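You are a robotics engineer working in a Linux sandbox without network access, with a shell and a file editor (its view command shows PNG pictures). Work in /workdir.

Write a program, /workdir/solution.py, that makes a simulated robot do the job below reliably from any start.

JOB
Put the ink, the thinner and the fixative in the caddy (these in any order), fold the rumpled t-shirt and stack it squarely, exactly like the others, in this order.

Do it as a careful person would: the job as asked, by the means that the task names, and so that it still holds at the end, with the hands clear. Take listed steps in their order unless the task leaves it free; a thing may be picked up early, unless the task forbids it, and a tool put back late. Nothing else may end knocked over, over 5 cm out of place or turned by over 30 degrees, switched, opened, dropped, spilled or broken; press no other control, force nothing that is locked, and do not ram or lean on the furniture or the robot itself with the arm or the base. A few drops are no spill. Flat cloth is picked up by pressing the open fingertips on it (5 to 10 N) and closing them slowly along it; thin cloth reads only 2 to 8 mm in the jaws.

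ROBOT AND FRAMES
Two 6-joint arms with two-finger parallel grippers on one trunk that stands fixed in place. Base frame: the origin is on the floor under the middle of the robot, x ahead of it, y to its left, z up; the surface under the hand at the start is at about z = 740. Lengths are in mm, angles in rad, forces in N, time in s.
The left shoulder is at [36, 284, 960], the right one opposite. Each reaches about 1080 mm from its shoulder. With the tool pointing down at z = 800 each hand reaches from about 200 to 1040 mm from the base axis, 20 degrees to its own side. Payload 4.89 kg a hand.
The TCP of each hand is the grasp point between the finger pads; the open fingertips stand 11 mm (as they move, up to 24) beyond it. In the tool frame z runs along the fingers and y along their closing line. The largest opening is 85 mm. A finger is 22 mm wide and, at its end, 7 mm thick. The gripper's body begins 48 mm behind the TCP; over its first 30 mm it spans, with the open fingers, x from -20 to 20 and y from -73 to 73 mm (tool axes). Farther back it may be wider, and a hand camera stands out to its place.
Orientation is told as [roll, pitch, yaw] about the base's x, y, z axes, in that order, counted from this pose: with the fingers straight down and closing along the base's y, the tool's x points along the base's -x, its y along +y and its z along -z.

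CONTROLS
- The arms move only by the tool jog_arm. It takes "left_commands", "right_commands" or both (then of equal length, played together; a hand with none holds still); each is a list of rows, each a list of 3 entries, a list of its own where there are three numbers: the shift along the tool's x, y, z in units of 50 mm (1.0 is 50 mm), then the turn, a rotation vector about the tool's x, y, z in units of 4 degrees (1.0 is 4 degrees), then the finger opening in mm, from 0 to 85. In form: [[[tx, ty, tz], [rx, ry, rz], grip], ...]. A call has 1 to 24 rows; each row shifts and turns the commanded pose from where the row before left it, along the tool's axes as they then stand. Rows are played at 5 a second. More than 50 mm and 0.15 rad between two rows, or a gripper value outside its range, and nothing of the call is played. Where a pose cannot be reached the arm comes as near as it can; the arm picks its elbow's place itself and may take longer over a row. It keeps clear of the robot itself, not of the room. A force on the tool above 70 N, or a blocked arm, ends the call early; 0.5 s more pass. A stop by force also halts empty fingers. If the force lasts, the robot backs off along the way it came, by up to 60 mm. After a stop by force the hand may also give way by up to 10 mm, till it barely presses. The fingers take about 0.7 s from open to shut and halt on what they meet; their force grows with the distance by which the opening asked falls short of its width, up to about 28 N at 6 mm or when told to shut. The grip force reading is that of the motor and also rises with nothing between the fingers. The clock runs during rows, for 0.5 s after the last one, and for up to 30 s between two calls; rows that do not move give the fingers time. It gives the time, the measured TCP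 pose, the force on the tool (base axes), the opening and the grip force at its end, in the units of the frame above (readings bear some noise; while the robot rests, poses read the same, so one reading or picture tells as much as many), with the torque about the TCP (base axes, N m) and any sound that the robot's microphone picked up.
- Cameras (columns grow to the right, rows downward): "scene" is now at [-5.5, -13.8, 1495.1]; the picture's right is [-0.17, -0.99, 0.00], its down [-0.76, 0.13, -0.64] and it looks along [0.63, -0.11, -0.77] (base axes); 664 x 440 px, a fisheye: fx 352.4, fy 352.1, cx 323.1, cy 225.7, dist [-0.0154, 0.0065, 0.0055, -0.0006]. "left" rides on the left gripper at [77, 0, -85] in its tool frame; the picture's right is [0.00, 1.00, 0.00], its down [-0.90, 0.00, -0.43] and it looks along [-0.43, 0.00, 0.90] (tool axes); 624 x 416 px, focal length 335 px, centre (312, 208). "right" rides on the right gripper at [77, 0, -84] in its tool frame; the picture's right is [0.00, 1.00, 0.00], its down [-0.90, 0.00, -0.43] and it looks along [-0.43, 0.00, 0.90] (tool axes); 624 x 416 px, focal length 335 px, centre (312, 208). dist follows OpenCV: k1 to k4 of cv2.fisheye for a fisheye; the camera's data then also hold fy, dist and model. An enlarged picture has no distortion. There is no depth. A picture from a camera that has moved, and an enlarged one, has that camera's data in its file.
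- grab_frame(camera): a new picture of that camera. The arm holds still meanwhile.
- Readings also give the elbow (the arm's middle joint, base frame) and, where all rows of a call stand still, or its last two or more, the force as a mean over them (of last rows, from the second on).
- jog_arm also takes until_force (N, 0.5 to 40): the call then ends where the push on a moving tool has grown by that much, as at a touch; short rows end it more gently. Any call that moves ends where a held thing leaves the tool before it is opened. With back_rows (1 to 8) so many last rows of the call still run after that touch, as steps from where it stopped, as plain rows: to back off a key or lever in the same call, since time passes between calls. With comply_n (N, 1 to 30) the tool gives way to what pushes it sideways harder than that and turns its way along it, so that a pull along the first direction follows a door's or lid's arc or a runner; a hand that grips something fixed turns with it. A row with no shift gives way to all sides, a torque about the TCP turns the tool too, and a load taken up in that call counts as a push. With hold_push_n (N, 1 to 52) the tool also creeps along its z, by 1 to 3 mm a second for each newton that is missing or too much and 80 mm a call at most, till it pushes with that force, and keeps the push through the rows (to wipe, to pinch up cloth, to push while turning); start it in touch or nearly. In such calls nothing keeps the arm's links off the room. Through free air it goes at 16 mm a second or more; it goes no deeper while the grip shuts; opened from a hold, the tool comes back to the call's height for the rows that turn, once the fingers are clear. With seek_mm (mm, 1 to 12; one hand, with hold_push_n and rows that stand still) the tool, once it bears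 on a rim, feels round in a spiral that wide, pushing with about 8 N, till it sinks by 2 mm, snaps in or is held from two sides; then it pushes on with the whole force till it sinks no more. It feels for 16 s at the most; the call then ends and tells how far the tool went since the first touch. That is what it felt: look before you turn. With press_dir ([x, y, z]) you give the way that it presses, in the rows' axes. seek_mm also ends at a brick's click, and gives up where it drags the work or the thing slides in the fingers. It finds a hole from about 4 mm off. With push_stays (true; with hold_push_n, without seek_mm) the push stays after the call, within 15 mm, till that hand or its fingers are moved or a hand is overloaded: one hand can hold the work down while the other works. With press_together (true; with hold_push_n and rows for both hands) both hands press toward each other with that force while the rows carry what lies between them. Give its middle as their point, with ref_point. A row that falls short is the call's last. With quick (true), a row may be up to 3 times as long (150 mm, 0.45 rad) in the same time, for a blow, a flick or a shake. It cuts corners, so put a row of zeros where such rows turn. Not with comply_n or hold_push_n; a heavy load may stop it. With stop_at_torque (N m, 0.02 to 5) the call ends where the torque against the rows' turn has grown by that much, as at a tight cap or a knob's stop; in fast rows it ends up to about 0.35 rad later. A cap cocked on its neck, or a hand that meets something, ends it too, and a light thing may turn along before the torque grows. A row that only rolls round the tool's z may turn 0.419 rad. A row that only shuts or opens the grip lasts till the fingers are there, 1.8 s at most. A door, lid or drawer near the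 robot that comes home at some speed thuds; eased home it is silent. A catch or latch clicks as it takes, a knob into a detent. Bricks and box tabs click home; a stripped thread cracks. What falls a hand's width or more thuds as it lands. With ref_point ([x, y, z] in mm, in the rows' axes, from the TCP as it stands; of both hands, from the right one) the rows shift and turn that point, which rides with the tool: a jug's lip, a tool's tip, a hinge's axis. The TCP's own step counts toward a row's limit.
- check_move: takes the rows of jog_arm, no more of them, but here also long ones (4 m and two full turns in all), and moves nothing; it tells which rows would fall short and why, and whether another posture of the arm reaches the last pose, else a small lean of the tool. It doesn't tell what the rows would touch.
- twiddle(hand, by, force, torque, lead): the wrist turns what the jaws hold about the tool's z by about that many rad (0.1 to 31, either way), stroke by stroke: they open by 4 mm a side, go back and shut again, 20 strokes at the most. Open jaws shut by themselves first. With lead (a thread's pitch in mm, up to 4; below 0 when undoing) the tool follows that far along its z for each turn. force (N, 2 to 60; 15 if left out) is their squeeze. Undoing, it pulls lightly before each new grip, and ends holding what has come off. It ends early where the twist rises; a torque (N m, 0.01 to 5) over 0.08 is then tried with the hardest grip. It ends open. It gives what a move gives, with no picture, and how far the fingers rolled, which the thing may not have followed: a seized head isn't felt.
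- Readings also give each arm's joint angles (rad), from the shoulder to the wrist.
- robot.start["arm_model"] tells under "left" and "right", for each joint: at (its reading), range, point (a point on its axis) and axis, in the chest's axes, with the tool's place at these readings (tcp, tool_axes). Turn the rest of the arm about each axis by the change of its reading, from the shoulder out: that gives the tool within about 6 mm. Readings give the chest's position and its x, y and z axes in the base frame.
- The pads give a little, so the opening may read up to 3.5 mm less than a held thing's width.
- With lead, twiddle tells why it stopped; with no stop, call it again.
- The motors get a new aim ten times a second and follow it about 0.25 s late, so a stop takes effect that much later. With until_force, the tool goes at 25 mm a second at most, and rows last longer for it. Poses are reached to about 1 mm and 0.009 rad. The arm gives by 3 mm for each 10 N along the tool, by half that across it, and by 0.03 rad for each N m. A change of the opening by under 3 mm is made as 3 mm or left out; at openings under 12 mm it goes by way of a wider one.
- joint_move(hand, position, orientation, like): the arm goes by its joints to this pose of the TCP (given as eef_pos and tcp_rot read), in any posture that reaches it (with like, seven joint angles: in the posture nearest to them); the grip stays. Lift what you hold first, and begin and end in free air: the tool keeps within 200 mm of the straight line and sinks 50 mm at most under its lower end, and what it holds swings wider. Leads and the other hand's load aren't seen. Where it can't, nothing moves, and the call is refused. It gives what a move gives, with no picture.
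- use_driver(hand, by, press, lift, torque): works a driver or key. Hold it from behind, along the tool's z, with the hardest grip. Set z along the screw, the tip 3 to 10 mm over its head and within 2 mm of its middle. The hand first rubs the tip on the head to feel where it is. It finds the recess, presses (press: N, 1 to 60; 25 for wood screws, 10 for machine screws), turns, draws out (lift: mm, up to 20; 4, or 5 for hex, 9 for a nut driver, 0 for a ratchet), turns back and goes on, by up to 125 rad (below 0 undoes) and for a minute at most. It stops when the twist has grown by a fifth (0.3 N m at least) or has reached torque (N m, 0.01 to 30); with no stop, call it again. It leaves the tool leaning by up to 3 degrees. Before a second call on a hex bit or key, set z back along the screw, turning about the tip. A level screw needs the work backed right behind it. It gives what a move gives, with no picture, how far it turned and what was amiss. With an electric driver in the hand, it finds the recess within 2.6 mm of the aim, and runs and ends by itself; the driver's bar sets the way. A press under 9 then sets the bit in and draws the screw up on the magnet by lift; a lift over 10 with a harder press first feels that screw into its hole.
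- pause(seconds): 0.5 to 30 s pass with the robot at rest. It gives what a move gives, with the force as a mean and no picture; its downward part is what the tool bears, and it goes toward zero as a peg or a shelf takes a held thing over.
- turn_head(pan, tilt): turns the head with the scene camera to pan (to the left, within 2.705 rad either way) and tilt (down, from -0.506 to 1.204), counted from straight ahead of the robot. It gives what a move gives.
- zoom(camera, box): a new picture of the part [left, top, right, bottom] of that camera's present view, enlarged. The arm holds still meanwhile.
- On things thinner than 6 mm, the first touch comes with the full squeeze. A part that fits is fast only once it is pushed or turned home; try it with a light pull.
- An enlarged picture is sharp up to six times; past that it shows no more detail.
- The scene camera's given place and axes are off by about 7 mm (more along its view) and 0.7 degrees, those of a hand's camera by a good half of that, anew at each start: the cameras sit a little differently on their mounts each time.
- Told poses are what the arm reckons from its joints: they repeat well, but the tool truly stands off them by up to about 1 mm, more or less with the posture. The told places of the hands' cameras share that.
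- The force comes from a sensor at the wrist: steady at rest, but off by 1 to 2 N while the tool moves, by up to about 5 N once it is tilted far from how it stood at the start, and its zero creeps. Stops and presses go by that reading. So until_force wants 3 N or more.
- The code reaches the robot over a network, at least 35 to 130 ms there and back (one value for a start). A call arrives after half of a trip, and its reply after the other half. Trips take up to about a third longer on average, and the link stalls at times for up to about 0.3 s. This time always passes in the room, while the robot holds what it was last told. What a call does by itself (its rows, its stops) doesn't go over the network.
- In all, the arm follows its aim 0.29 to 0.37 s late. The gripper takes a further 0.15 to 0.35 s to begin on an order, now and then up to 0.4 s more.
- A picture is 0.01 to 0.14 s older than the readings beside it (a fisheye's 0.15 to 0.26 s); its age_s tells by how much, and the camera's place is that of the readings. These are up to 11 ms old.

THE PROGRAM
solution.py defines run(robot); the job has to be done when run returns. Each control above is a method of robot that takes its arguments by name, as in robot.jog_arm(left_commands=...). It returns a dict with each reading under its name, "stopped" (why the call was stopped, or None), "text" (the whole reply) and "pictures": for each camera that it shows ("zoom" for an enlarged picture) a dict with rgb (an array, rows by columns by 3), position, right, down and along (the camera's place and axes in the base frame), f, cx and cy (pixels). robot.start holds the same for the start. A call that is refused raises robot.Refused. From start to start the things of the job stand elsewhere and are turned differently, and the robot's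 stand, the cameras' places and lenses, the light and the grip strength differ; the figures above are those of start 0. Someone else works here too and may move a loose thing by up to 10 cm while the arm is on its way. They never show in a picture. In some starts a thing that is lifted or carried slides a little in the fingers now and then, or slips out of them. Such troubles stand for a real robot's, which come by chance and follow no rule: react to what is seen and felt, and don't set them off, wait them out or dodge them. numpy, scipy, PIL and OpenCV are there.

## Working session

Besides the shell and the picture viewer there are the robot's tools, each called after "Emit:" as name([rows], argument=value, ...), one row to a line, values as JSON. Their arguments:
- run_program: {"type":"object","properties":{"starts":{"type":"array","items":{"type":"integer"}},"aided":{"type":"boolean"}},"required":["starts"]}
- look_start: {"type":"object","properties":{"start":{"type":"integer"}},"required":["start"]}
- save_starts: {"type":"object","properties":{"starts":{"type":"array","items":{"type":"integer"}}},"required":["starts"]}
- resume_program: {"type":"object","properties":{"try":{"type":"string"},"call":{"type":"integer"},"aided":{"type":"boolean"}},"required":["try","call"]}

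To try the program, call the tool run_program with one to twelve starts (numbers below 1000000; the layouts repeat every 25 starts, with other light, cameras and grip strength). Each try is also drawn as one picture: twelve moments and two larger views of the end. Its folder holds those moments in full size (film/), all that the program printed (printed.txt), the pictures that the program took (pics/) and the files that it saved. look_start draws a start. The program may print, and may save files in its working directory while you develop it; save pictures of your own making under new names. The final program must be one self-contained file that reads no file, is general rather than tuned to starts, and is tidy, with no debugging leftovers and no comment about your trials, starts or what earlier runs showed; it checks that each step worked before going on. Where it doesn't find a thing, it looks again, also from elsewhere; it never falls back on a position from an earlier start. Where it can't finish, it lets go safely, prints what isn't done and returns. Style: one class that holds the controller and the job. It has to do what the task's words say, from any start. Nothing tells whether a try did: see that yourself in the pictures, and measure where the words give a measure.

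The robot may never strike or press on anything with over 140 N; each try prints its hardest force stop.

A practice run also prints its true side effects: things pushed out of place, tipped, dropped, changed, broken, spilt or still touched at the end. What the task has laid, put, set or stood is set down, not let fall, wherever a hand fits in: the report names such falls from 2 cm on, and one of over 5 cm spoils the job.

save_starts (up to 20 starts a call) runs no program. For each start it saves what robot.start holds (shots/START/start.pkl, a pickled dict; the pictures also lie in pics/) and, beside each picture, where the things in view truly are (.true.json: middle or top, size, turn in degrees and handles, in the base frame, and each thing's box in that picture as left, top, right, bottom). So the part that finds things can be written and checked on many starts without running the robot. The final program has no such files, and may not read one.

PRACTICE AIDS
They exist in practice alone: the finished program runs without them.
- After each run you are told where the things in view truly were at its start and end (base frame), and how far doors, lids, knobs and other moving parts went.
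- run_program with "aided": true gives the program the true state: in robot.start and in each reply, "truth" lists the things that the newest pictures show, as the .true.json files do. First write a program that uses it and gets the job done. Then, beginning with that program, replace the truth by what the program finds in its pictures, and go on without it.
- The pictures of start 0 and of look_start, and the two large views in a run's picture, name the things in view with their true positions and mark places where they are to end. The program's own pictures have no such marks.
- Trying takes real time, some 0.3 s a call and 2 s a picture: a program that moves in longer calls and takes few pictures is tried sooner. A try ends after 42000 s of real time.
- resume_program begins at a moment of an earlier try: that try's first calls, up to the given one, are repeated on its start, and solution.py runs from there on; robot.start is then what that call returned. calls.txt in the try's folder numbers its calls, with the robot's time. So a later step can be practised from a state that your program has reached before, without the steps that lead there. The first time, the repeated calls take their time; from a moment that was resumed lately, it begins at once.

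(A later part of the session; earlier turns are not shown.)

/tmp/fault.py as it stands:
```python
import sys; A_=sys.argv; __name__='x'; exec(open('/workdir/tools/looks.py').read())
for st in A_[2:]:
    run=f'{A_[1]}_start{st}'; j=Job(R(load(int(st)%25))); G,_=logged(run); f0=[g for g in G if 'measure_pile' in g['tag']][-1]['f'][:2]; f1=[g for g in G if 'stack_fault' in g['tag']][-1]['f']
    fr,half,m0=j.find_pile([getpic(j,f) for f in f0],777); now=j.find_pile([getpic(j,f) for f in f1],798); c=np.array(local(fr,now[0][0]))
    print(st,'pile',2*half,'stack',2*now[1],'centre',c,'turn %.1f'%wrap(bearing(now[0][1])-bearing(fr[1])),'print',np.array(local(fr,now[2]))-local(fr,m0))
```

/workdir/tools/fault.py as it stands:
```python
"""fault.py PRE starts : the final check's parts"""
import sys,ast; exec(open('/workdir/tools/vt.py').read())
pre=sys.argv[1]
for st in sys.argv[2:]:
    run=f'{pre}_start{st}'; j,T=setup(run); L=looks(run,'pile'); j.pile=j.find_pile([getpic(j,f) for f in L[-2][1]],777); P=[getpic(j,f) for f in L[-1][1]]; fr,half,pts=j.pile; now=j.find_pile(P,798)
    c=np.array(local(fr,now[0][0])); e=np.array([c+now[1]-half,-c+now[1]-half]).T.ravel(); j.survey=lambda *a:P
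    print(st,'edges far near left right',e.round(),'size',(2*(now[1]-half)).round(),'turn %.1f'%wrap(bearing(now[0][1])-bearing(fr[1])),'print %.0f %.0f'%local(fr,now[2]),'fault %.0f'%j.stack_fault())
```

View /workdir/view/a.png

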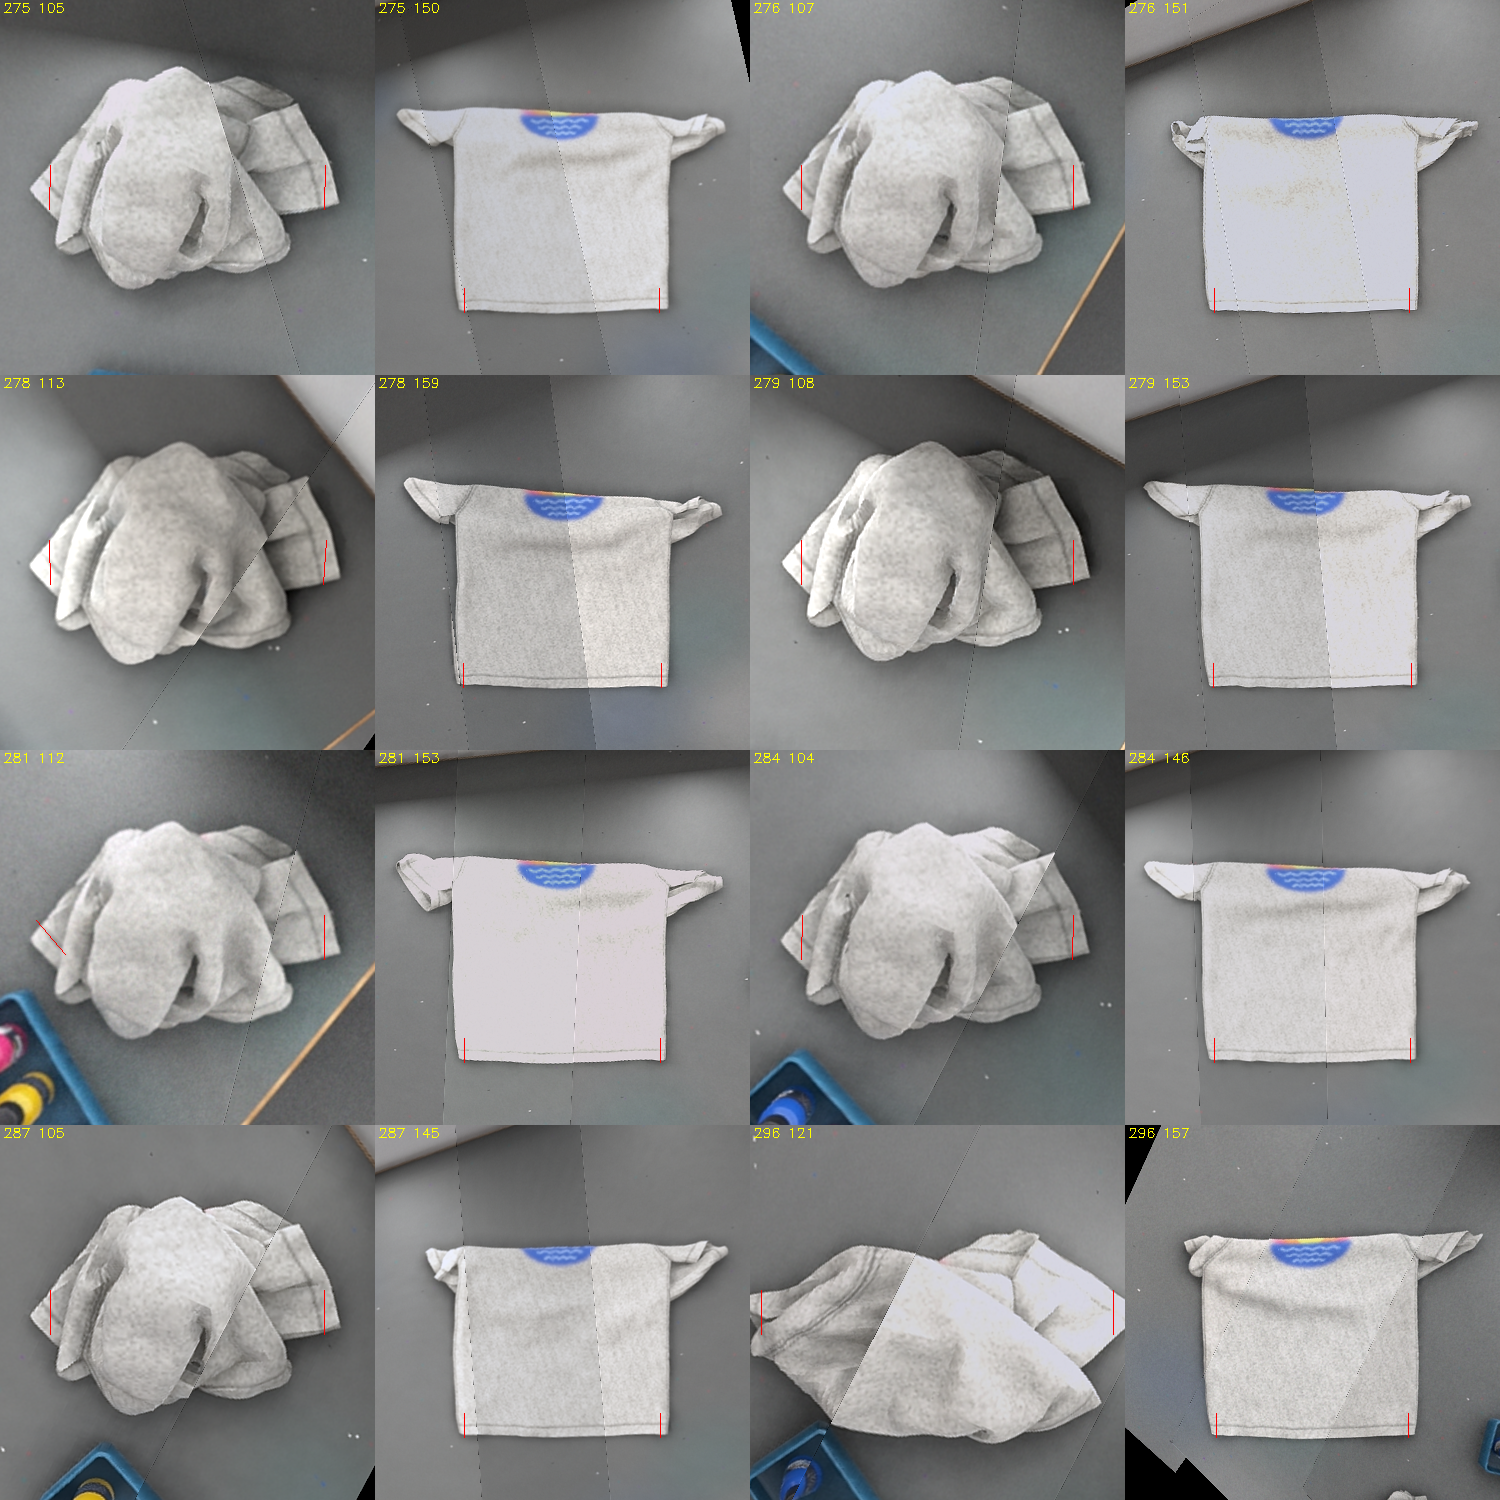

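```bash
cd /workdir; for s in 275 276 277 278 279 281 283 284 286 287 296 298; do echo -n "$s "; grep -h "^layout" runs/021_start$s/log.txt | tr '\n' ' '; grep -h "end_corners" runs/021_start$s/log.txt | head -1 | tr '\n' ' '; grep -h "   packet" runs/021_start$s/log.txt | cut -c1-120; done; python3 /tmp/fault.py 021 275 276 277 278 279 281 283 284 286 287 296 298
```

```text
275 layout 0 BY    end_corners [[424.1  70.1] [431.4 -63.6]]    packet 228.4429404832623 [array([-87.2, 100.5]), array([-94.4,  99.2]), array([-93.8,  93.4])]
276 layout 1 BZ    end_corners [[412.4  67.5] [410.8 -65.8]]    packet 233.85904926033604 [array([-91.4,  92.1]), array([-94.8,  92.6]), array([-91.8,  91.7])]
277 layout 2 AX    end_corners [[417.2  60.7] [402.3 -75.5]]    packet 232.08690845508985 [array([-112.7,   87.1]), array([-109.8,  101.6]), array([-107.3,  105.9])]
278 layout 3 BX    end_corners [[416.3  72.4] [423.8 -64.9]]    packet 221.38829474226029 [array([-98.8,  94.8]), array([-92. ,  96.2]), array([-96. ,  95.8])]
279 layout 4 BZ    end_corners [[431.2  65.3] [430.2 -68. ]]    packet 216.23611078848003 [array([-89.5,  93.3]), array([-91.5,  94.4]), array([-90.5,  90.4])]
281 layout 6 CY    end_corners [[418.9  74. ] [425.7 -65. ]]    packet 229.32105083644578 [array([-89.1,  95.7]), array([-91.9,  98. ]), array([-93.9,  94.1])]
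283 layout 8 CZ    end_corners [[436.9  63.9] [432.  -66.8]]    packet 225.91819904970728 [array([-100.2,   99.5]), array([-96. ,  95.8]), array([-93. ,  93.8])]
284 layout 9 AY    end_corners [[418.2  75.9] [415.4 -69.8]]    packet 222.5085157578429 [array([-96. ,  98.1]), array([-97.1, 100.6]), array([-98.7,  99.3])]
286 layout 11 CZ    end_corners [[411.3  71. ] [379.6 -58.7]]    packet 240.93984513608078 [array([-86.9,  89.6]), array([-88.4,  91.7]), array([-85.9,  88.3])]
287 layout 12 AZ    end_corners [[420.9  63.8] [418.9 -65.9]]    packet 213.24025449634317 [array([-92. ,  89.2]), array([-94.9,  91.9]), array([-93.1,  93. ])]
296 layout 21 AZ    end_corners [[403.7  76.8] [402.8 -67.4]]    packet 235.5451961618235 [array([-92.3,  95.8]), array([-94.8, 105.1]), array([-95.9,  98.1])]
298 layout 23 CX    end_corners [[404.   80.7] [395.8 -64.8]]    packet 226.49949295793664 [array([-87. , 101.3]), array([-87.3,  98.7]), array([-92.3,  93.2])]
275 pile [209.6 176.1] stack [216.1 183. ] centre [-3.4  4.3] turn 1.8 print [ 2.7 -1.3]
276 pile [208.2 174.7] stack [231.8 193. ] centre [-2.7 -7.2] turn 3.8 print [11.6 -3. ]
277 pile [209.  181.1] stack [221.5 205.8] centre [ 0.7 -5.5] turn -1.7 print [10.6 -2.3]
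278 pile [208. 176.] stack [218. 186.] centre [3. 9.] turn 0.0 print [12.6 -0.2]
279 pile [206.5 175.1] stack [214.1 182.2] centre [2.7 4.6] turn 2.6 print [13.6  8.9]
281 pile [214. 176.] stack [238. 194.] centre [-8. 11.] turn 0.0 print [7.4 4.4]
283 pile [209.4 175.6] stack [222. 194.] centre [-0.  -3.1] turn -2.4 print [8.6 2.9]
284 pile [207.4 175.5] stack [229.1 192.7] centre [-2.6  2.9] turn 0.7 print [ 8.3 -0.9]
286 pile [206. 174.] stack [242. 170.] centre [-14.   8.] turn 0.0 print [ 3.2 -5.9]
287 pile [208.4 176.1] stack [221.3 182.3] centre [ 7.4 -5. ] turn -0.2 print [15.8  1.2]
296 pile [216.4 175.4] stack [240.  195.5] centre [-9.  -9.3] turn 4.4 print [  4.3 -12.9]
298 pile [216.4 172.5] stack [233.2 180.9] centre [-6.8  1.3] turn 1.2 print [ 3.2 -9.5]
```

```bash
cd /workdir; cat src/2_vision.py
```

```text
    # ---------------------------------------------------------------- seeing

    @staticmethod
    def project(picture, points):
        """Columns and rows at which points show in a picture, and their depth."""
        rays = np.asarray(points, np.float32) - np.float32(picture["position"])
        x, y, depth = (rays @ np.float32(picture[axis]) for axis in ("right", "down", "along"))
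        if picture.get("model") == "fisheye":
            off_axis = np.maximum(np.hypot(x, y), 1e-3)
            angle = np.arctan2(off_axis, depth)
            scale = angle * np.polyval([*picture["dist"][::-1], 1], angle ** 2) / off_axis
        else:
            scale = 1 / np.maximum(depth, 1)
        columns = picture["cx"] + picture["f"] * x * scale
        rows = picture["cy"] + picture.get("fy", picture["f"]) * y * scale
        return np.float32(columns), np.float32(rows), depth

    def picture(self, camera):
        """A new picture, white-balanced, with a mask of where no arm or held thing is in the way."""
        picture = dict(self.robot.grab_frame(camera=camera)["pictures"][camera])
        free = np.ones(picture["rgb"].shape[:2], np.uint8)
        if camera in SIDE:
            free[185 if self.opening[camera] == 0 else 232:] = 0
        for hand in SIDE.keys() - {camera}:
            balls = self.body(hand, self.where(hand))[30:]
            for column, row, depth, radius in zip(*self.project(picture, balls[:, :3]), balls[:, 3]):
                if depth > 100:
                    cv2.circle(free, (int(column), int(row)), int(picture["f"] * (radius + 12) / depth), 0, -1)
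        rgb = np.float32(picture["rgb"])
        samples = rgb[free > 0][::5] + 1
        picture["rgb"] = rgb / np.median(samples / samples.mean(1, keepdims=True), axis=0)
        picture["free"] = free
        return picture

    def top_view(self, pictures, z, without=()):
        """The plane at height z on GRID: in each cell the darkest sight of it, which sheds glare and parallax."""
        view, seen = np.zeros(GRID.shape[:2] + (3,), np.float32), np.zeros(GRID.shape[:2], bool)
        for picture in pictures:
            free = picture["free"].copy()
            for frame, (half_length, half_width), top in (self.boxes[name] for name in without):
                corners = [[*place(frame, a * (half_length + 8), b * (half_width + 8)), height]
                           for a in (-1, 1) for b in (-1, 1) for height in (TABLE, top)]
                columns, rows, depth = self.project(picture, corners)
                if depth.min() > 20:
                    cv2.fillConvexPoly(free, cv2.convexHull(np.int32(np.stack([columns, rows], 1))), 0)
            columns, rows, _ = self.project(picture, np.dstack([GRID, np.full(seen.shape, z)]))
            rgb = cv2.remap(picture["rgb"], columns, rows, cv2.INTER_LINEAR, borderMode=cv2.BORDER_REPLICATE)
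            shown = cv2.remap(free, columns, rows, cv2.INTER_NEAREST) > 0
            taken = shown & (~seen | (rgb.max(2) < view.max(2)))
            view[taken] = rgb[taken]
            seen |= shown
        return view, seen

    def overview(self, pan=-0.05):
        """A picture from the head, with the arms drawn back."""
        self.travel({})
        self.state = self.robot.turn_head(pan=pan, tilt=0.9)
        return [self.picture("scene")]

    def survey(self, centre, height, offsets, hand=None):
        """Pictures from a hand's camera at a height over the table, at offsets across the arm's direction."""
        hand = hand or min(SIDE, key=lambda hand: length(centre - BASE[hand]))
        outward = unit(centre - BASE[hand])
        across = -SIDE[hand] * left_of(outward)
        centre = BASE[hand] + outward * np.clip(length(centre - BASE[hand]), 330, 940)
        opening = 60 if self.opening[hand] else 0
        pictures = []
        for offset in offsets:
            pose = self.pose(centre + across * (offset + 77), TABLE + height - 109, bearing(across), opening)
            pose[:2] -= max(50 - self.wall_room(self.body(hand, self.fit(hand, pose))), 0) * self.table[1]
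            self.travel({hand: pose})
            pictures.append(self.picture(hand))
        return pictures

    @staticmethod
    def coloured(view, hues, saturation=0.55):
        hue, purity, value = cv2.split(cv2.cvtColor(cv2.GaussianBlur(view, (0, 0), 0.7), cv2.COLOR_RGB2HSV))
        return ((hue - hues[0]) % 360 <= hues[1] - hues[0]) & (purity > saturation) & (purity * value > 18)

    @staticmethod
    def patches(mask, least_area, join=0):
        """The mask's connected parts, largest first; parts closer than join count as one."""
        size = int(join / CELL) + 1
        labels, count = ndimage.label(cv2.dilate(np.uint8(mask), np.ones((size, size))))
        areas = np.bincount(labels[mask], minlength=count + 1) * CELL ** 2
        return [mask & (labels == label) for label in np.argsort(-areas) if areas[label] >= least_area]

    @staticmethod
    def rectangle(points):
        """Centre and long axis, and half sizes, of the smallest rectangle around the points."""
        centre, sizes, angle = cv2.minAreaRect(np.float32(points))
        return (np.array(centre), way(angle + 90 * (sizes[1] > sizes[0]))), np.sort(sizes)[::-1] / 2

    @staticmethod
    def morph(mask, operation, size):
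        disc = cv2.getStructuringElement(cv2.MORPH_ELLIPSE, (int(size / CELL) | 1,) * 2)
        return cv2.morphologyEx(np.uint8(mask), operation, disc) > 0

    def white(self, view, seen):
        """Where white cloth shows in one picture: what is parted from the smooth table by an edge, and is lighter."""
        def filled(image, known):
            return image[tuple(ndimage.distance_transform_edt(~known, return_distances=False, return_indices=True))]

        value = np.log(cv2.GaussianBlur(filled(view.max(2), seen), (0, 0), 0.7) + 8)
        soft = cv2.GaussianBlur(value, (0, 0), 0.9)
        smooth = cv2.morphologyEx(soft - cv2.GaussianBlur(soft, (0, 0), 3), cv2.MORPH_GRADIENT, np.ones((5, 5))) < 0.06
        parts = self.patches(self.morph(seen & smooth, cv2.MORPH_OPEN, 10), 3000)
        if not parts:
            return seen
        contrasts = []
        for part in parts:
            ring = seen & self.morph(part, cv2.MORPH_DILATE, 50) & ~self.morph(part, cv2.MORPH_DILATE, 24)
            contrasts.append(np.percentile((soft - filled(soft, part))[ring], [25, 75]) if ring.any() else (0, 0))
        darker, lighter = np.transpose(contrasts)
        bare = np.any(np.array(parts)[(lighter >= min(0.25, lighter.max())) | (darker > -0.08)], axis=0)
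        lift = value - cv2.GaussianBlur(filled(soft, bare), (0, 0), 6)
        seeds = np.int32(bare)
        seeds[~self.morph(bare, cv2.MORPH_DILATE, 18) & (lift > 0.1) & ~self.coloured(view, (0, 360), 0.2)] = 2
        grey = np.uint8(np.clip((value - 3) * 98, 0, 255))
        mask = self.morph(seen & (cv2.watershed(cv2.merge([grey] * 3), seeds) != 1), cv2.MORPH_OPEN, 12)
        return ndimage.binary_fill_holes(self.morph(mask, cv2.MORPH_CLOSE, 16))

    def find_print(self, view, seen):
        """The frame of a shirt's print, a sunset over a sea: its axis points to the collar."""
        sky, sea = (seen & self.coloured(view, hues, 0.3) for hues in (SKY_HUES, SEA_HUES))
        both = np.minimum(*(cv2.blur(np.float32(part), (55, 55)) for part in (sky, sea))) * (55 * CELL) ** 2
        if both.max() < 1300:
            return None
        centre = GRID[both > 0.9 * both.max()].mean(0)
        near = length(GRID - centre) < 85
        sky, sea = (GRID[self.patches(part & near, 0, join=6)[0]] for part in (sky, sea))
        return (sky.mean(0) + sea.mean(0)) / 2, unit(sky.mean(0) - sea.mean(0))

    def find_pile(self, pictures, z):
        """The pile's frame (its axis points to the collar), its half sizes and the middle of its print."""
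        view, seen = self.top_view(pictures, z)
        motif = self.find_print(view, seen)
        if motif is None:
            return None
        value, distance = cv2.GaussianBlur(view.max(2), (0, 0), 0.8), length(GRID - motif[0])
        cloth, around = (np.median(value[seen & (distance > a) & (distance < b)]) for a, b in ((60, 85), (150, 220)))
        white = seen & (distance < 260) & ((value > 0.4 * cloth + 0.6 * around) | (distance < 70))
        white = cv2.morphologyEx(np.uint8(ndimage.binary_fill_holes(white)), cv2.MORPH_OPEN, np.ones((5, 5))) > 0
        points = next((GRID[part] for part in self.patches(white, 20000) if part[distance < 10].any()), None)
        if points is None:
            return None
        axis = self.rectangle(points)[0][1]
        axis = way(bearing(motif[1]) + wrap(bearing(axis) - bearing(motif[1]), 90))
        low, high = np.percentile(local((motif[0], axis), points), [0.5, 99.5], axis=1)
        return (place((motif[0], axis), *(low + high) / 2), axis), (high - low) / 2, motif[0]

    def collar_offset(self, before, now):
        """How far the collar of a shirt on the pile lies beyond and to the left of the collar under it.

        The prints of both are matched in two pictures from the head. None if the hands hide most of the upper one.
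        """
        def tints(view):
            return view / (view.sum(-1, keepdims=True) + 40)

        def misfit(move):
            along, across = local(shifted(pile, *move), points)
            rows, columns = np.float32((place(pile, along[:, None], across[:, None]) - GRID[0, 0]) / CELL).T
            return length(cv2.remap(under, columns[None], rows[None], cv2.INTER_LINEAR) - upper).mean()

        pile = self.pile[0]
        under = tints(self.top_view([before], TABLE + 41)[0])
        view = self.top_view([dict(now, free=np.ones_like(now["free"]))], TABLE + 65)[0]
        shown = self.coloured(view, (215, 425), 0.35) & (view.max(2) > 70) & (self.off_box(self.boxes["pile"], GRID) < 0)
        points, upper = GRID[shown], tints(view[shown])
        if len(points) * CELL ** 2 < 3600:
            return None
        match = optimize.minimize(misfit, (15, 0, 0), method="Powell")
        along, across, turn = match.x
        return (along - 15, across + 100 * np.sin(np.radians(turn))) if match.fun < 0.06 else None

    @staticmethod
    def profile(image, frame, stations, lanes):
        """An image on GRID, read at stations along a frame (rows) and lanes across it (columns)."""
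        points = place(frame, stations[:, None, None], lanes[:, None])
        return ndimage.map_coordinates(image, np.moveaxis((points - GRID[0, 0]) / CELL, -1, 0), order=1)

    def find_table(self, pictures):
        """The table's frame, from the corner beside the pile where two wood-coloured edges meet, toward the wall."""
        view, seen = self.top_view(pictures, TABLE)
        warmth = (view[..., 0] - view[..., 2]) / (view.max(2) + 10) * seen
        (centre, axis), half, _ = self.boxes["pile"]

        def edge(inward, turns, inset, lanes):
            stations = np.arange(-inset - 170, -inset + 15, CELL)
            frames = [(centre, way(bearing(inward) + turn)) for turn in turns]
            lines = np.array([self.profile(warmth, frame, stations, lanes).mean(1) for frame in frames])
            lines -= ndimage.median_filter(lines, (1, 15))
            turn, station = np.unravel_index(lines.argmax(), lines.shape)
            return frames[turn][1], stations[station]

        back, front = edge(axis, np.arange(-20, 20.1, 0.5), half[0], np.arange(-50, 500, 5.0))
        leftward, right = edge(left_of(back), np.arange(-3, 3.1, 0.25), half[1], np.arange(-600, 100, 5.0))
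        self.table = centre + front * back + right * leftward, -left_of(leftward)

    def on_table(self):
        along, across = local(self.table, GRID)
        return (along > 6) & (along < TABLE_DEPTH - 20) & (across > 8) & (across < 1150)

    def find_caddy(self, pictures):
        """The boxes of the caddy and of the row of bottles that it is to hold, or None."""
        view, seen = self.top_view(pictures, TABLE + 30)
        blue = self.morph(seen & self.on_table() & self.coloured(view, CADDY_HUES, 0.38), cv2.MORPH_OPEN, 4)
        for part in self.patches(blue, 1200, join=40):
            frame, half = self.rectangle(GRID[part])
            if 62 < half[0] < 110 and 25 < half[1] < 70:
                return {"caddy": (frame, np.array([81.0, 39.0]), TABLE + 40),
                        "bottles": (frame, np.array([74.0, 22.0]), TABLE + 80)}
        return None

    def find_bottles(self, pictures, stowed=False):
        """For each bottle outside the caddy, or in it: its frame (toward the cap, if it lies) and its half length."""
        view, seen = self.top_view(pictures, TABLE + 38)
        free = seen & self.on_table() & (self.off_box(self.boxes["pile"], GRID) > -25)
        glaring = (cv2.blur(view.max(2), (3, 3)) > 220) & (self.off_box(self.boxes["caddy"], GRID) > 10)
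        found = {}
        for name, hues in BOTTLE_HUES.items():
            tinted = self.coloured(view, hues, 0.36) | glaring & self.coloured(view, (hues[0] - 14, hues[1]), 0.24)
            specks, _ = ndimage.label(free & tinted, np.ones((3, 3)))
            sizes = np.bincount(specks.ravel()) * CELL ** 2
            vivid, shapes = self.coloured(view, hues, 0.5), []
            for part in self.patches((specks > 0) & (sizes[specks] > 40), 100, join=24):
                (centre, axis), half = self.rectangle(GRID[part])
                inside = self.off_box(self.boxes["caddy"], centre) < -4
                if 7 < half[1] < 26 and half[0] < 50 and vivid[part].sum() > 3 and inside == stowed:
                    shapes.append(((centre, axis if (GRID[part].mean(0) - centre) @ axis > 0 else -axis), half[0]))
            if shapes:
                found[name] = min(shapes, key=lambda shape: length(shape[0][0] - self.boxes["caddy"][0][0]))
        return found

    def find_cloth(self, pictures, z):
        """Takes the largest white thing beside the pile for the shirt; tells whether all of it was in sight."""
        votes, sights = np.zeros((2,) + GRID.shape[:2], int)
        for picture in pictures:
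            view, seen = self.top_view([picture], z, without=self.boxes)
            seen &= self.on_table()
            if seen.any():
                window = ndimage.find_objects(np.uint8(seen))[0]
                votes[window] += seen[window] & self.white(view[window], seen[window])
                sights += seen
        parts = self.patches(self.morph(ndimage.binary_fill_holes(2 * votes > sights), cv2.MORPH_OPEN, 8), 5000)
        if not parts:
            self.cloth_centre = None
            return False
        self.take_cloth(parts[0])
        view, seen = self.top_view(pictures, z)
        inside = self.morph(parts[0], cv2.MORPH_ERODE, 10)
        self.face_up = (inside & self.coloured(view, SEA_HUES, 0.35)).sum() * CELL ** 2 > 600
        return (self.morph(parts[0], cv2.MORPH_DILATE, 10) & ~seen).sum() < 20

    def take_cloth(self, mask):
        contour = max(cv2.findContours(np.uint8(mask), cv2.RETR_EXTERNAL, cv2.CHAIN_APPROX_NONE)[0], key=len)[:, 0]
        self.outline = GRID[contour[:, 1], contour[:, 0]]
        self.cloth = GRID[mask]
        self.cloth_tree = cKDTree(self.cloth)
        self.cloth_centre = self.cloth.mean(0)

    def on_cloth(self, points):
        return self.cloth_tree.query(points, distance_upper_bound=CELL)[0] < CELL
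```

```bash
cd /workdir; for s in 277 286 296 298; do echo "== $s"; grep -h "fold_place\|flat_frame" runs/021_start$s/log.txt | tail -2; grep -h "draw_closer" runs/021_start$s/log.txt | grep -v "travel\|look_at\|survey" | cut -c1-230; grep -h -A1 "end_corners" runs/021_start$s/log.txt | head -3 | cut -c1-300; done; cat tools/fs.py; cat tools/looks.py
```

```text
== 277
   flat_frame None
   flat_frame (([625.5, 243.4]), ([ 0.9, -0.3]))
163 t=324.9 r=1697 fold_hem/draw_closer n3  | l [ 695  184  763    0    0 -111] F[ 0.1  0.8 -0.2] w36.9 g0 | r [934  94 761  23   9  34] F[-0.6  0.4 -0.9] w36.5 g0   
164 t=327.3 r=1728 fold_hem/draw_closer n8  | l [ 695  184  747    0    0 -111] F[0.1 0.3 0.9] w36.9 g0 | r [939  97 750  23  10  35] F[-1.9  0.8  3.4] w36.5 g0   
165 t=329.7 r=1766 fold_hem/draw_closer n5  | l [ 639  164  743    0    0 -111] F[0.1 1.5 3.4] w36.1 g0 | r [889  79 746  24   9  35] F[ 2.9  1.5 11.9] w38.8 g2   
   end_corners [[417.2  60.7] [402.3 -75.5]]
   room 37 {'left': (array([1019.,  142.,  740.,  -11.,  -19.,  -65.,    0.]), array([691., 283., 773.,  10., -28., -52.,   0.])), 'right': (array([951.,  23., 740.,  11.,  19.,  60.,   0.]), array([650., 152., 773.,  23.,  14.,  73.,   0.]))}
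--
== 286
   flat_frame None
   flat_frame (([336.6, 430.8]), ([ 1. , -0.1]))
149 t=280.8 r=1560 fold_hem/draw_closer n3  | l [417 370 763   0   0 -98] F[-0.1 -0.8  1.1] w35.5 g0 | r [670 334 763  10   9  62] F[-0.3 -0.4  0.5] w36.4 g0   
150 t=283.1 r=1590 fold_hem/draw_closer n8  | l [417 370 757   0   0 -98] F[-0.4  0.1  1.2] w35.5 g0 | r [672 336 752  10   9  62] F[-0.5 -0.4  1.2] w36.4 g0   
151 t=285.6 r=1623 fold_hem/draw_closer n9  | l [314 311 751  -1   0 -98] F[-0.7 -0.7  0.3] w35.5 g0 | r [573 279 740  10   9  62] F[2.5 1.3 6.3] w37.9 g1   
   end_corners [[411.3  71. ] [379.6 -58.7]]
   room 17 {'left': (array([ 735.,  324.,  740.,  -10.,  -10., -133.,    0.]), array([ 430.,  497.,  769.,   -4.,  -13., -106.,    0.])), 'right': (array([ 644.,  227.,  740.,   10.,   10., -133.,    0.]), array([ 394.,  369.,  769.,    4.,   13., -106.,    0.]))}
--
== 296
   flat_frame None
   flat_frame (([557.6,  67.6]), ([1., 0.]))
174 t=311.0 r=1749 fold_hem/draw_closer n3  | l [919 146 763   0   0 -87] F[-0.4  0.3  0. ] w36.3 g0 | r [665 135 762   0   0  92] F[-0.4  0.5  0.6] w36.3 g0 gap57  
175 t=313.3 r=1772 fold_hem/draw_closer n8  | l [919 147 745   0   0 -87] F[-0.1 -0.1  0.7] w36.3 g0 | r [665 135 752   0   0  92] F[0.  0.5 1. ] w36.3 g0 gap58  
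176 t=314.6 r=1793 fold_hem/draw_closer n3  | l [882 161 744   0   0 -87] F[ 1.2 -0.3  3.2] w36.8 g1 | r [627 149 749   0   0  92] F[0.1 0.2 0.7] w36.3 g0 gap57  
   end_corners [[403.7  76.8] [402.8 -67.4]]
   room 32 {'left': (array([972., 191., 740.,   2., -22., -84.,   0.]), array([644., 149., 776.,  37., -17., -83.,   0.])), 'right': (array([ 988.,   47.,  740.,   -2.,   22., -119.,    0.]), array([ 661.,   12.,  776.,   32.,   26., -118.,    0.]))}
--
== 298
   flat_frame None
   flat_frame (([536.2,  42.8]), ([ 1. , -0.1]))
154 t=303.2 r=1877 fold_hem/draw_closer n3  | l [ 613    2  762    0    0 -101] F[ 0.2 -0.3  0.1] w36.4 g0 | r [863 -48 762   0   0  78] F[-0.1  0.7 -0.8] w36.4 g0   
155 t=305.6 r=1914 fold_hem/draw_closer n8  | l [ 613    2  746    0    0 -101] F[ 0.2 -0.2  0.5] w36.4 g0 | r [863 -49 745   0   0  78] F[0.  0.3 1.3] w36.7 g0   
156 t=307.7 r=1958 fold_hem/draw_closer n6  | l [ 538  -25  744    0    0 -101] F[2.3 0.8 3.5] w36.7 g1 | r [790 -76 743   0   0  78] F[2.  1.4 4.6] w37.1 g1   
   end_corners [[404.   80.7] [395.8 -64.8]]
   room 33 {'left': (array([ 892.,   41.,  740.,   -6.,  -21., -106.,    0.]), array([563., 109., 773.,  14., -25., -99.,   0.])), 'right': (array([ 853., -100.,  740.,    6.,   21.,   74.,    0.]), array([541., -28., 773.,  21.,  18.,  81.,   0.]))}
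--
"""fs.py PRE OUT tags cols scale [starts]: sheet of the dev wrapper's snapshots"""
import sys,glob,cv2,numpy as np,re
pre,out,tags,cols,scale=sys.argv[1:6]; cols=int(cols); scale=float(scale)
runs=[f'/workdir/runs/{pre}_start{s}' for s in sys.argv[6:]] or sorted(glob.glob(f'/workdir/runs/{pre}_start*'))
ims=[]
for r in runs:
    v=open(r+'/log.txt').readline().split()[-1]
    for t in tags.split(','):
        F=sorted(glob.glob(f'{r}/[fp][0-9][0-9][0-9]_{t}.png'))
        for f in F[-1:]:
            im=cv2.imread(f); im=cv2.resize(im,None,fx=scale,fy=scale,interpolation=cv2.INTER_AREA if scale<1 else cv2.INTER_CUBIC); cv2.putText(im,r.split('start')[1]+' '+v,(3,14),0,.5,(0,255,255)); ims.append(im)
H,W=max(i.shape[0] for i in ims),max(i.shape[1] for i in ims)
ims=[cv2.copyMakeBorder(i,0,H-i.shape[0],0,W-i.shape[1],0) for i in ims]; ims+=[np.zeros_like(ims[0])]*(-len(ims)%cols)
cv2.imwrite(f'/workdir/view/{out}.png',np.vstack([np.hstack(ims[i:i+cols]) for i in range(0,len(ims),cols)]))
"""looks.py PRE OUT scale first last STARTS: every look at the shirt in the fold place's frame, with the grips that follow (dev logs)"""
import sys,re; exec(open('/workdir/tools/nolog.py').read())
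def logged(run):
    F=[f for f in sorted(glob.glob(f'/workdir/runs/{run}/pics/*.png')) if '/000_' not in f]; G=[]; fp=None; prev=None
    for l in open(f'/workdir/runs/{run}/log.txt'):
        m=re.match(r'(\d+) t=([\d.]+) (\S+) PIC (\d+) (\w+)',l)
        if m:
            if not(G and prev==m[3] and int(m[1])-G[-1]['n']<=2): G.append(dict(tag=m[3],f=[],marks=[],text=l))
            G[-1]['f'].append(F[int(m[4])-1]); G[-1].update(n=int(m[1]),t=float(m[2]),text=l if '{' in l else G[-1]['text']); prev=m[3]
        elif l.startswith('   fold_place'): v=[float(x) for x in re.findall(r'-?[\d.]+',l)]; fp=np.array(v[:2]),unit(np.array(v[2:4]))
        elif l.startswith('   room'):
            A=[[float(x) for x in a.split(',')] for a in re.findall(r'array\(\[([^\]]*)\]',l)]; g=[g for g in G if 'look_at_shirt' in g['tag']]
            if g: g[-1]['marks']+=[(np.array(a[:2]),np.array(b[:2]),a[5]) for a,b in zip(A[::2],A[1::2])]
    return G,fp
def rect(j,P,fr,a0,a1,b,z,s):
    A,B=np.arange(a1,a0,-s),np.arange(b,-b,-s); Q=place(fr,A[:,None,None],B[None,:,None]); Q=np.dstack([Q,np.full(Q.shape[:2],z)]); im=np.zeros(Q.shape,np.float32); best=np.full(Q.shape[:2],1e9)
    for p in P:
        c,r,_=j.project(p,Q); ok=cv2.remap(p['free'],c,r,cv2.INTER_NEAREST)>0; d=np.where(ok,length(Q[...,:2]-p['position'][:2]),1e9); t=d<best; im[t]=cv2.remap(np.float32(p['rgb']),c,r,cv2.INTER_CUBIC)[t]; best=np.minimum(best,d)
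    return u8(im*215/np.percentile(im,95)),lambda p:(int((b-local(fr,p)[1])/s),int((a1-local(fr,p)[0])/s))
if __name__=='__main__':
    pre,out,s,k0,k1=sys.argv[1:6]; s=float(s); rows=[]
    for st in sys.argv[6:]:
        run=f'{pre}_start{st}'; j=Job(R(load(int(st)%25))); G,fp=logged(run); row=[]
        L=[g for g in G if 'look_at_shirt/survey' in g['tag']]; i=max(i for i,g in enumerate(L) if g['tag'].startswith('flatten'))
        for g in L[max(i+int(k0),0):i+int(k1)]:
            im,px_=rect(j,[getpic(j,f) for f in g['f']],fp,-50,490,270,748,s)
            for a,b,yaw in g['marks']:
                cv2.line(im,px_(a+18*left_of(way(yaw))),px_(a-18*left_of(way(yaw))),(255,0,0),1); cv2.circle(im,px_(b),3,(0,0,255),-1)
            cv2.putText(im,'%s %d'%(st,g['t']),(3,12),0,.45,(255,255,0)); row.append(im)
        rows.append(row)
    n=max(map(len,rows))
    if n<=2: sheet(out,sum(rows,[]),int(1900/rows[0][0].shape[1])//n*n)
    else: sheet(out,sum([r+[r[0]*0]*(n-len(r)) for r in rows],[]),n)
```

```bash
cd /workdir; python3 tools/fs.py 021 a strip,slid,packet,stack 8 0.8 277 296 298 286
```

```text
(no output)
```

View /workdir/view/a.png

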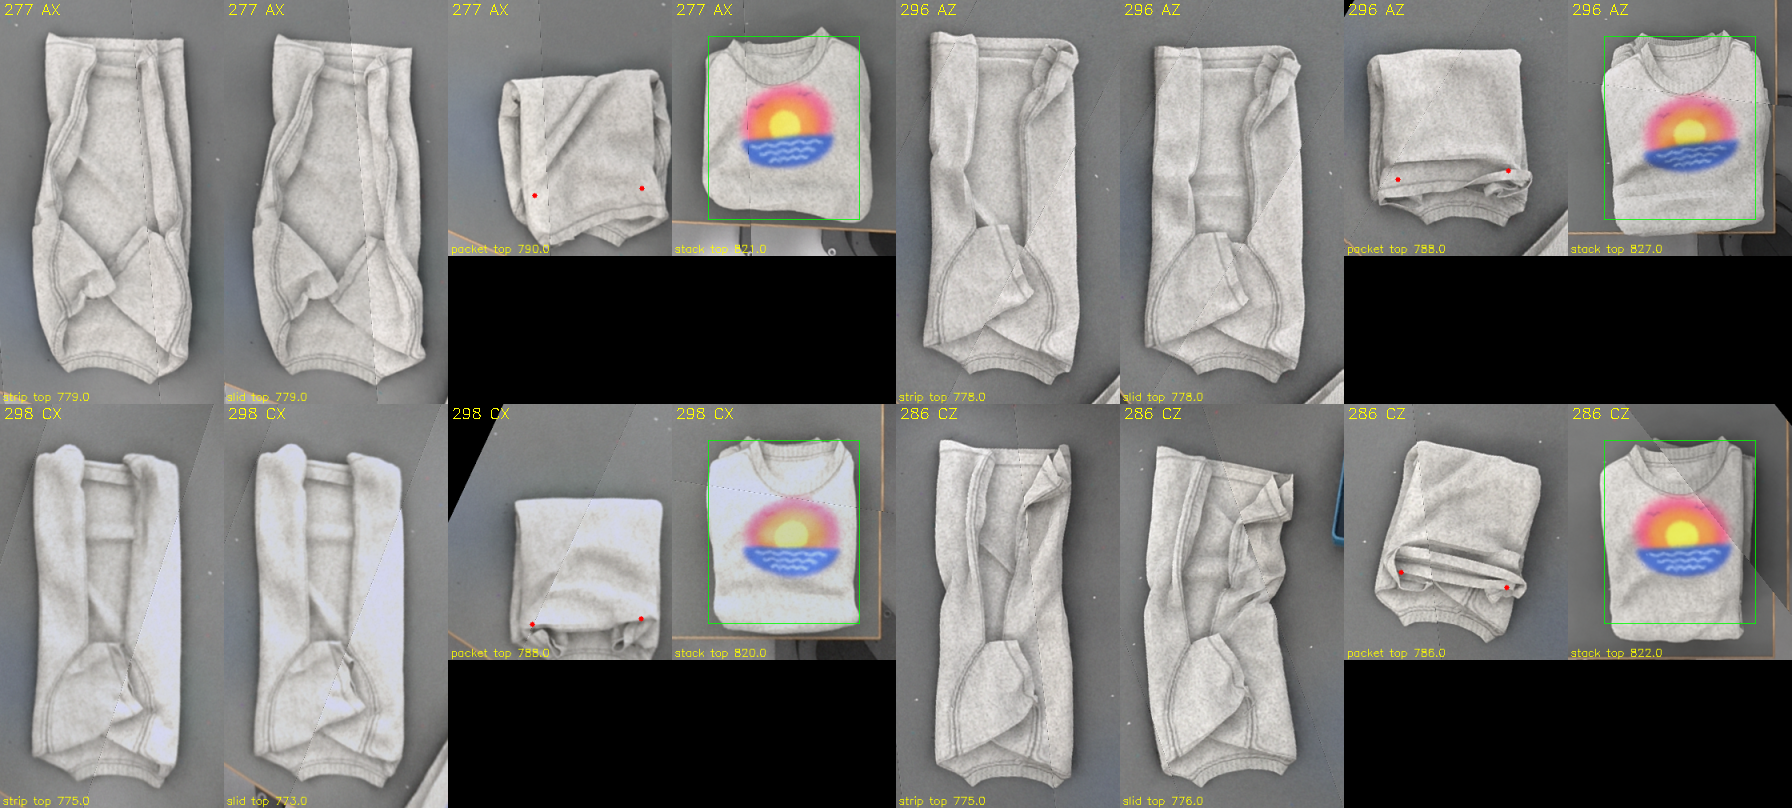

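```bash
cd /workdir; python3 tools/looks.py 021 a 1.15 0 1 275 276 277 278 279 281 283 284 286 287 296 298
```

```text
(no output)
```

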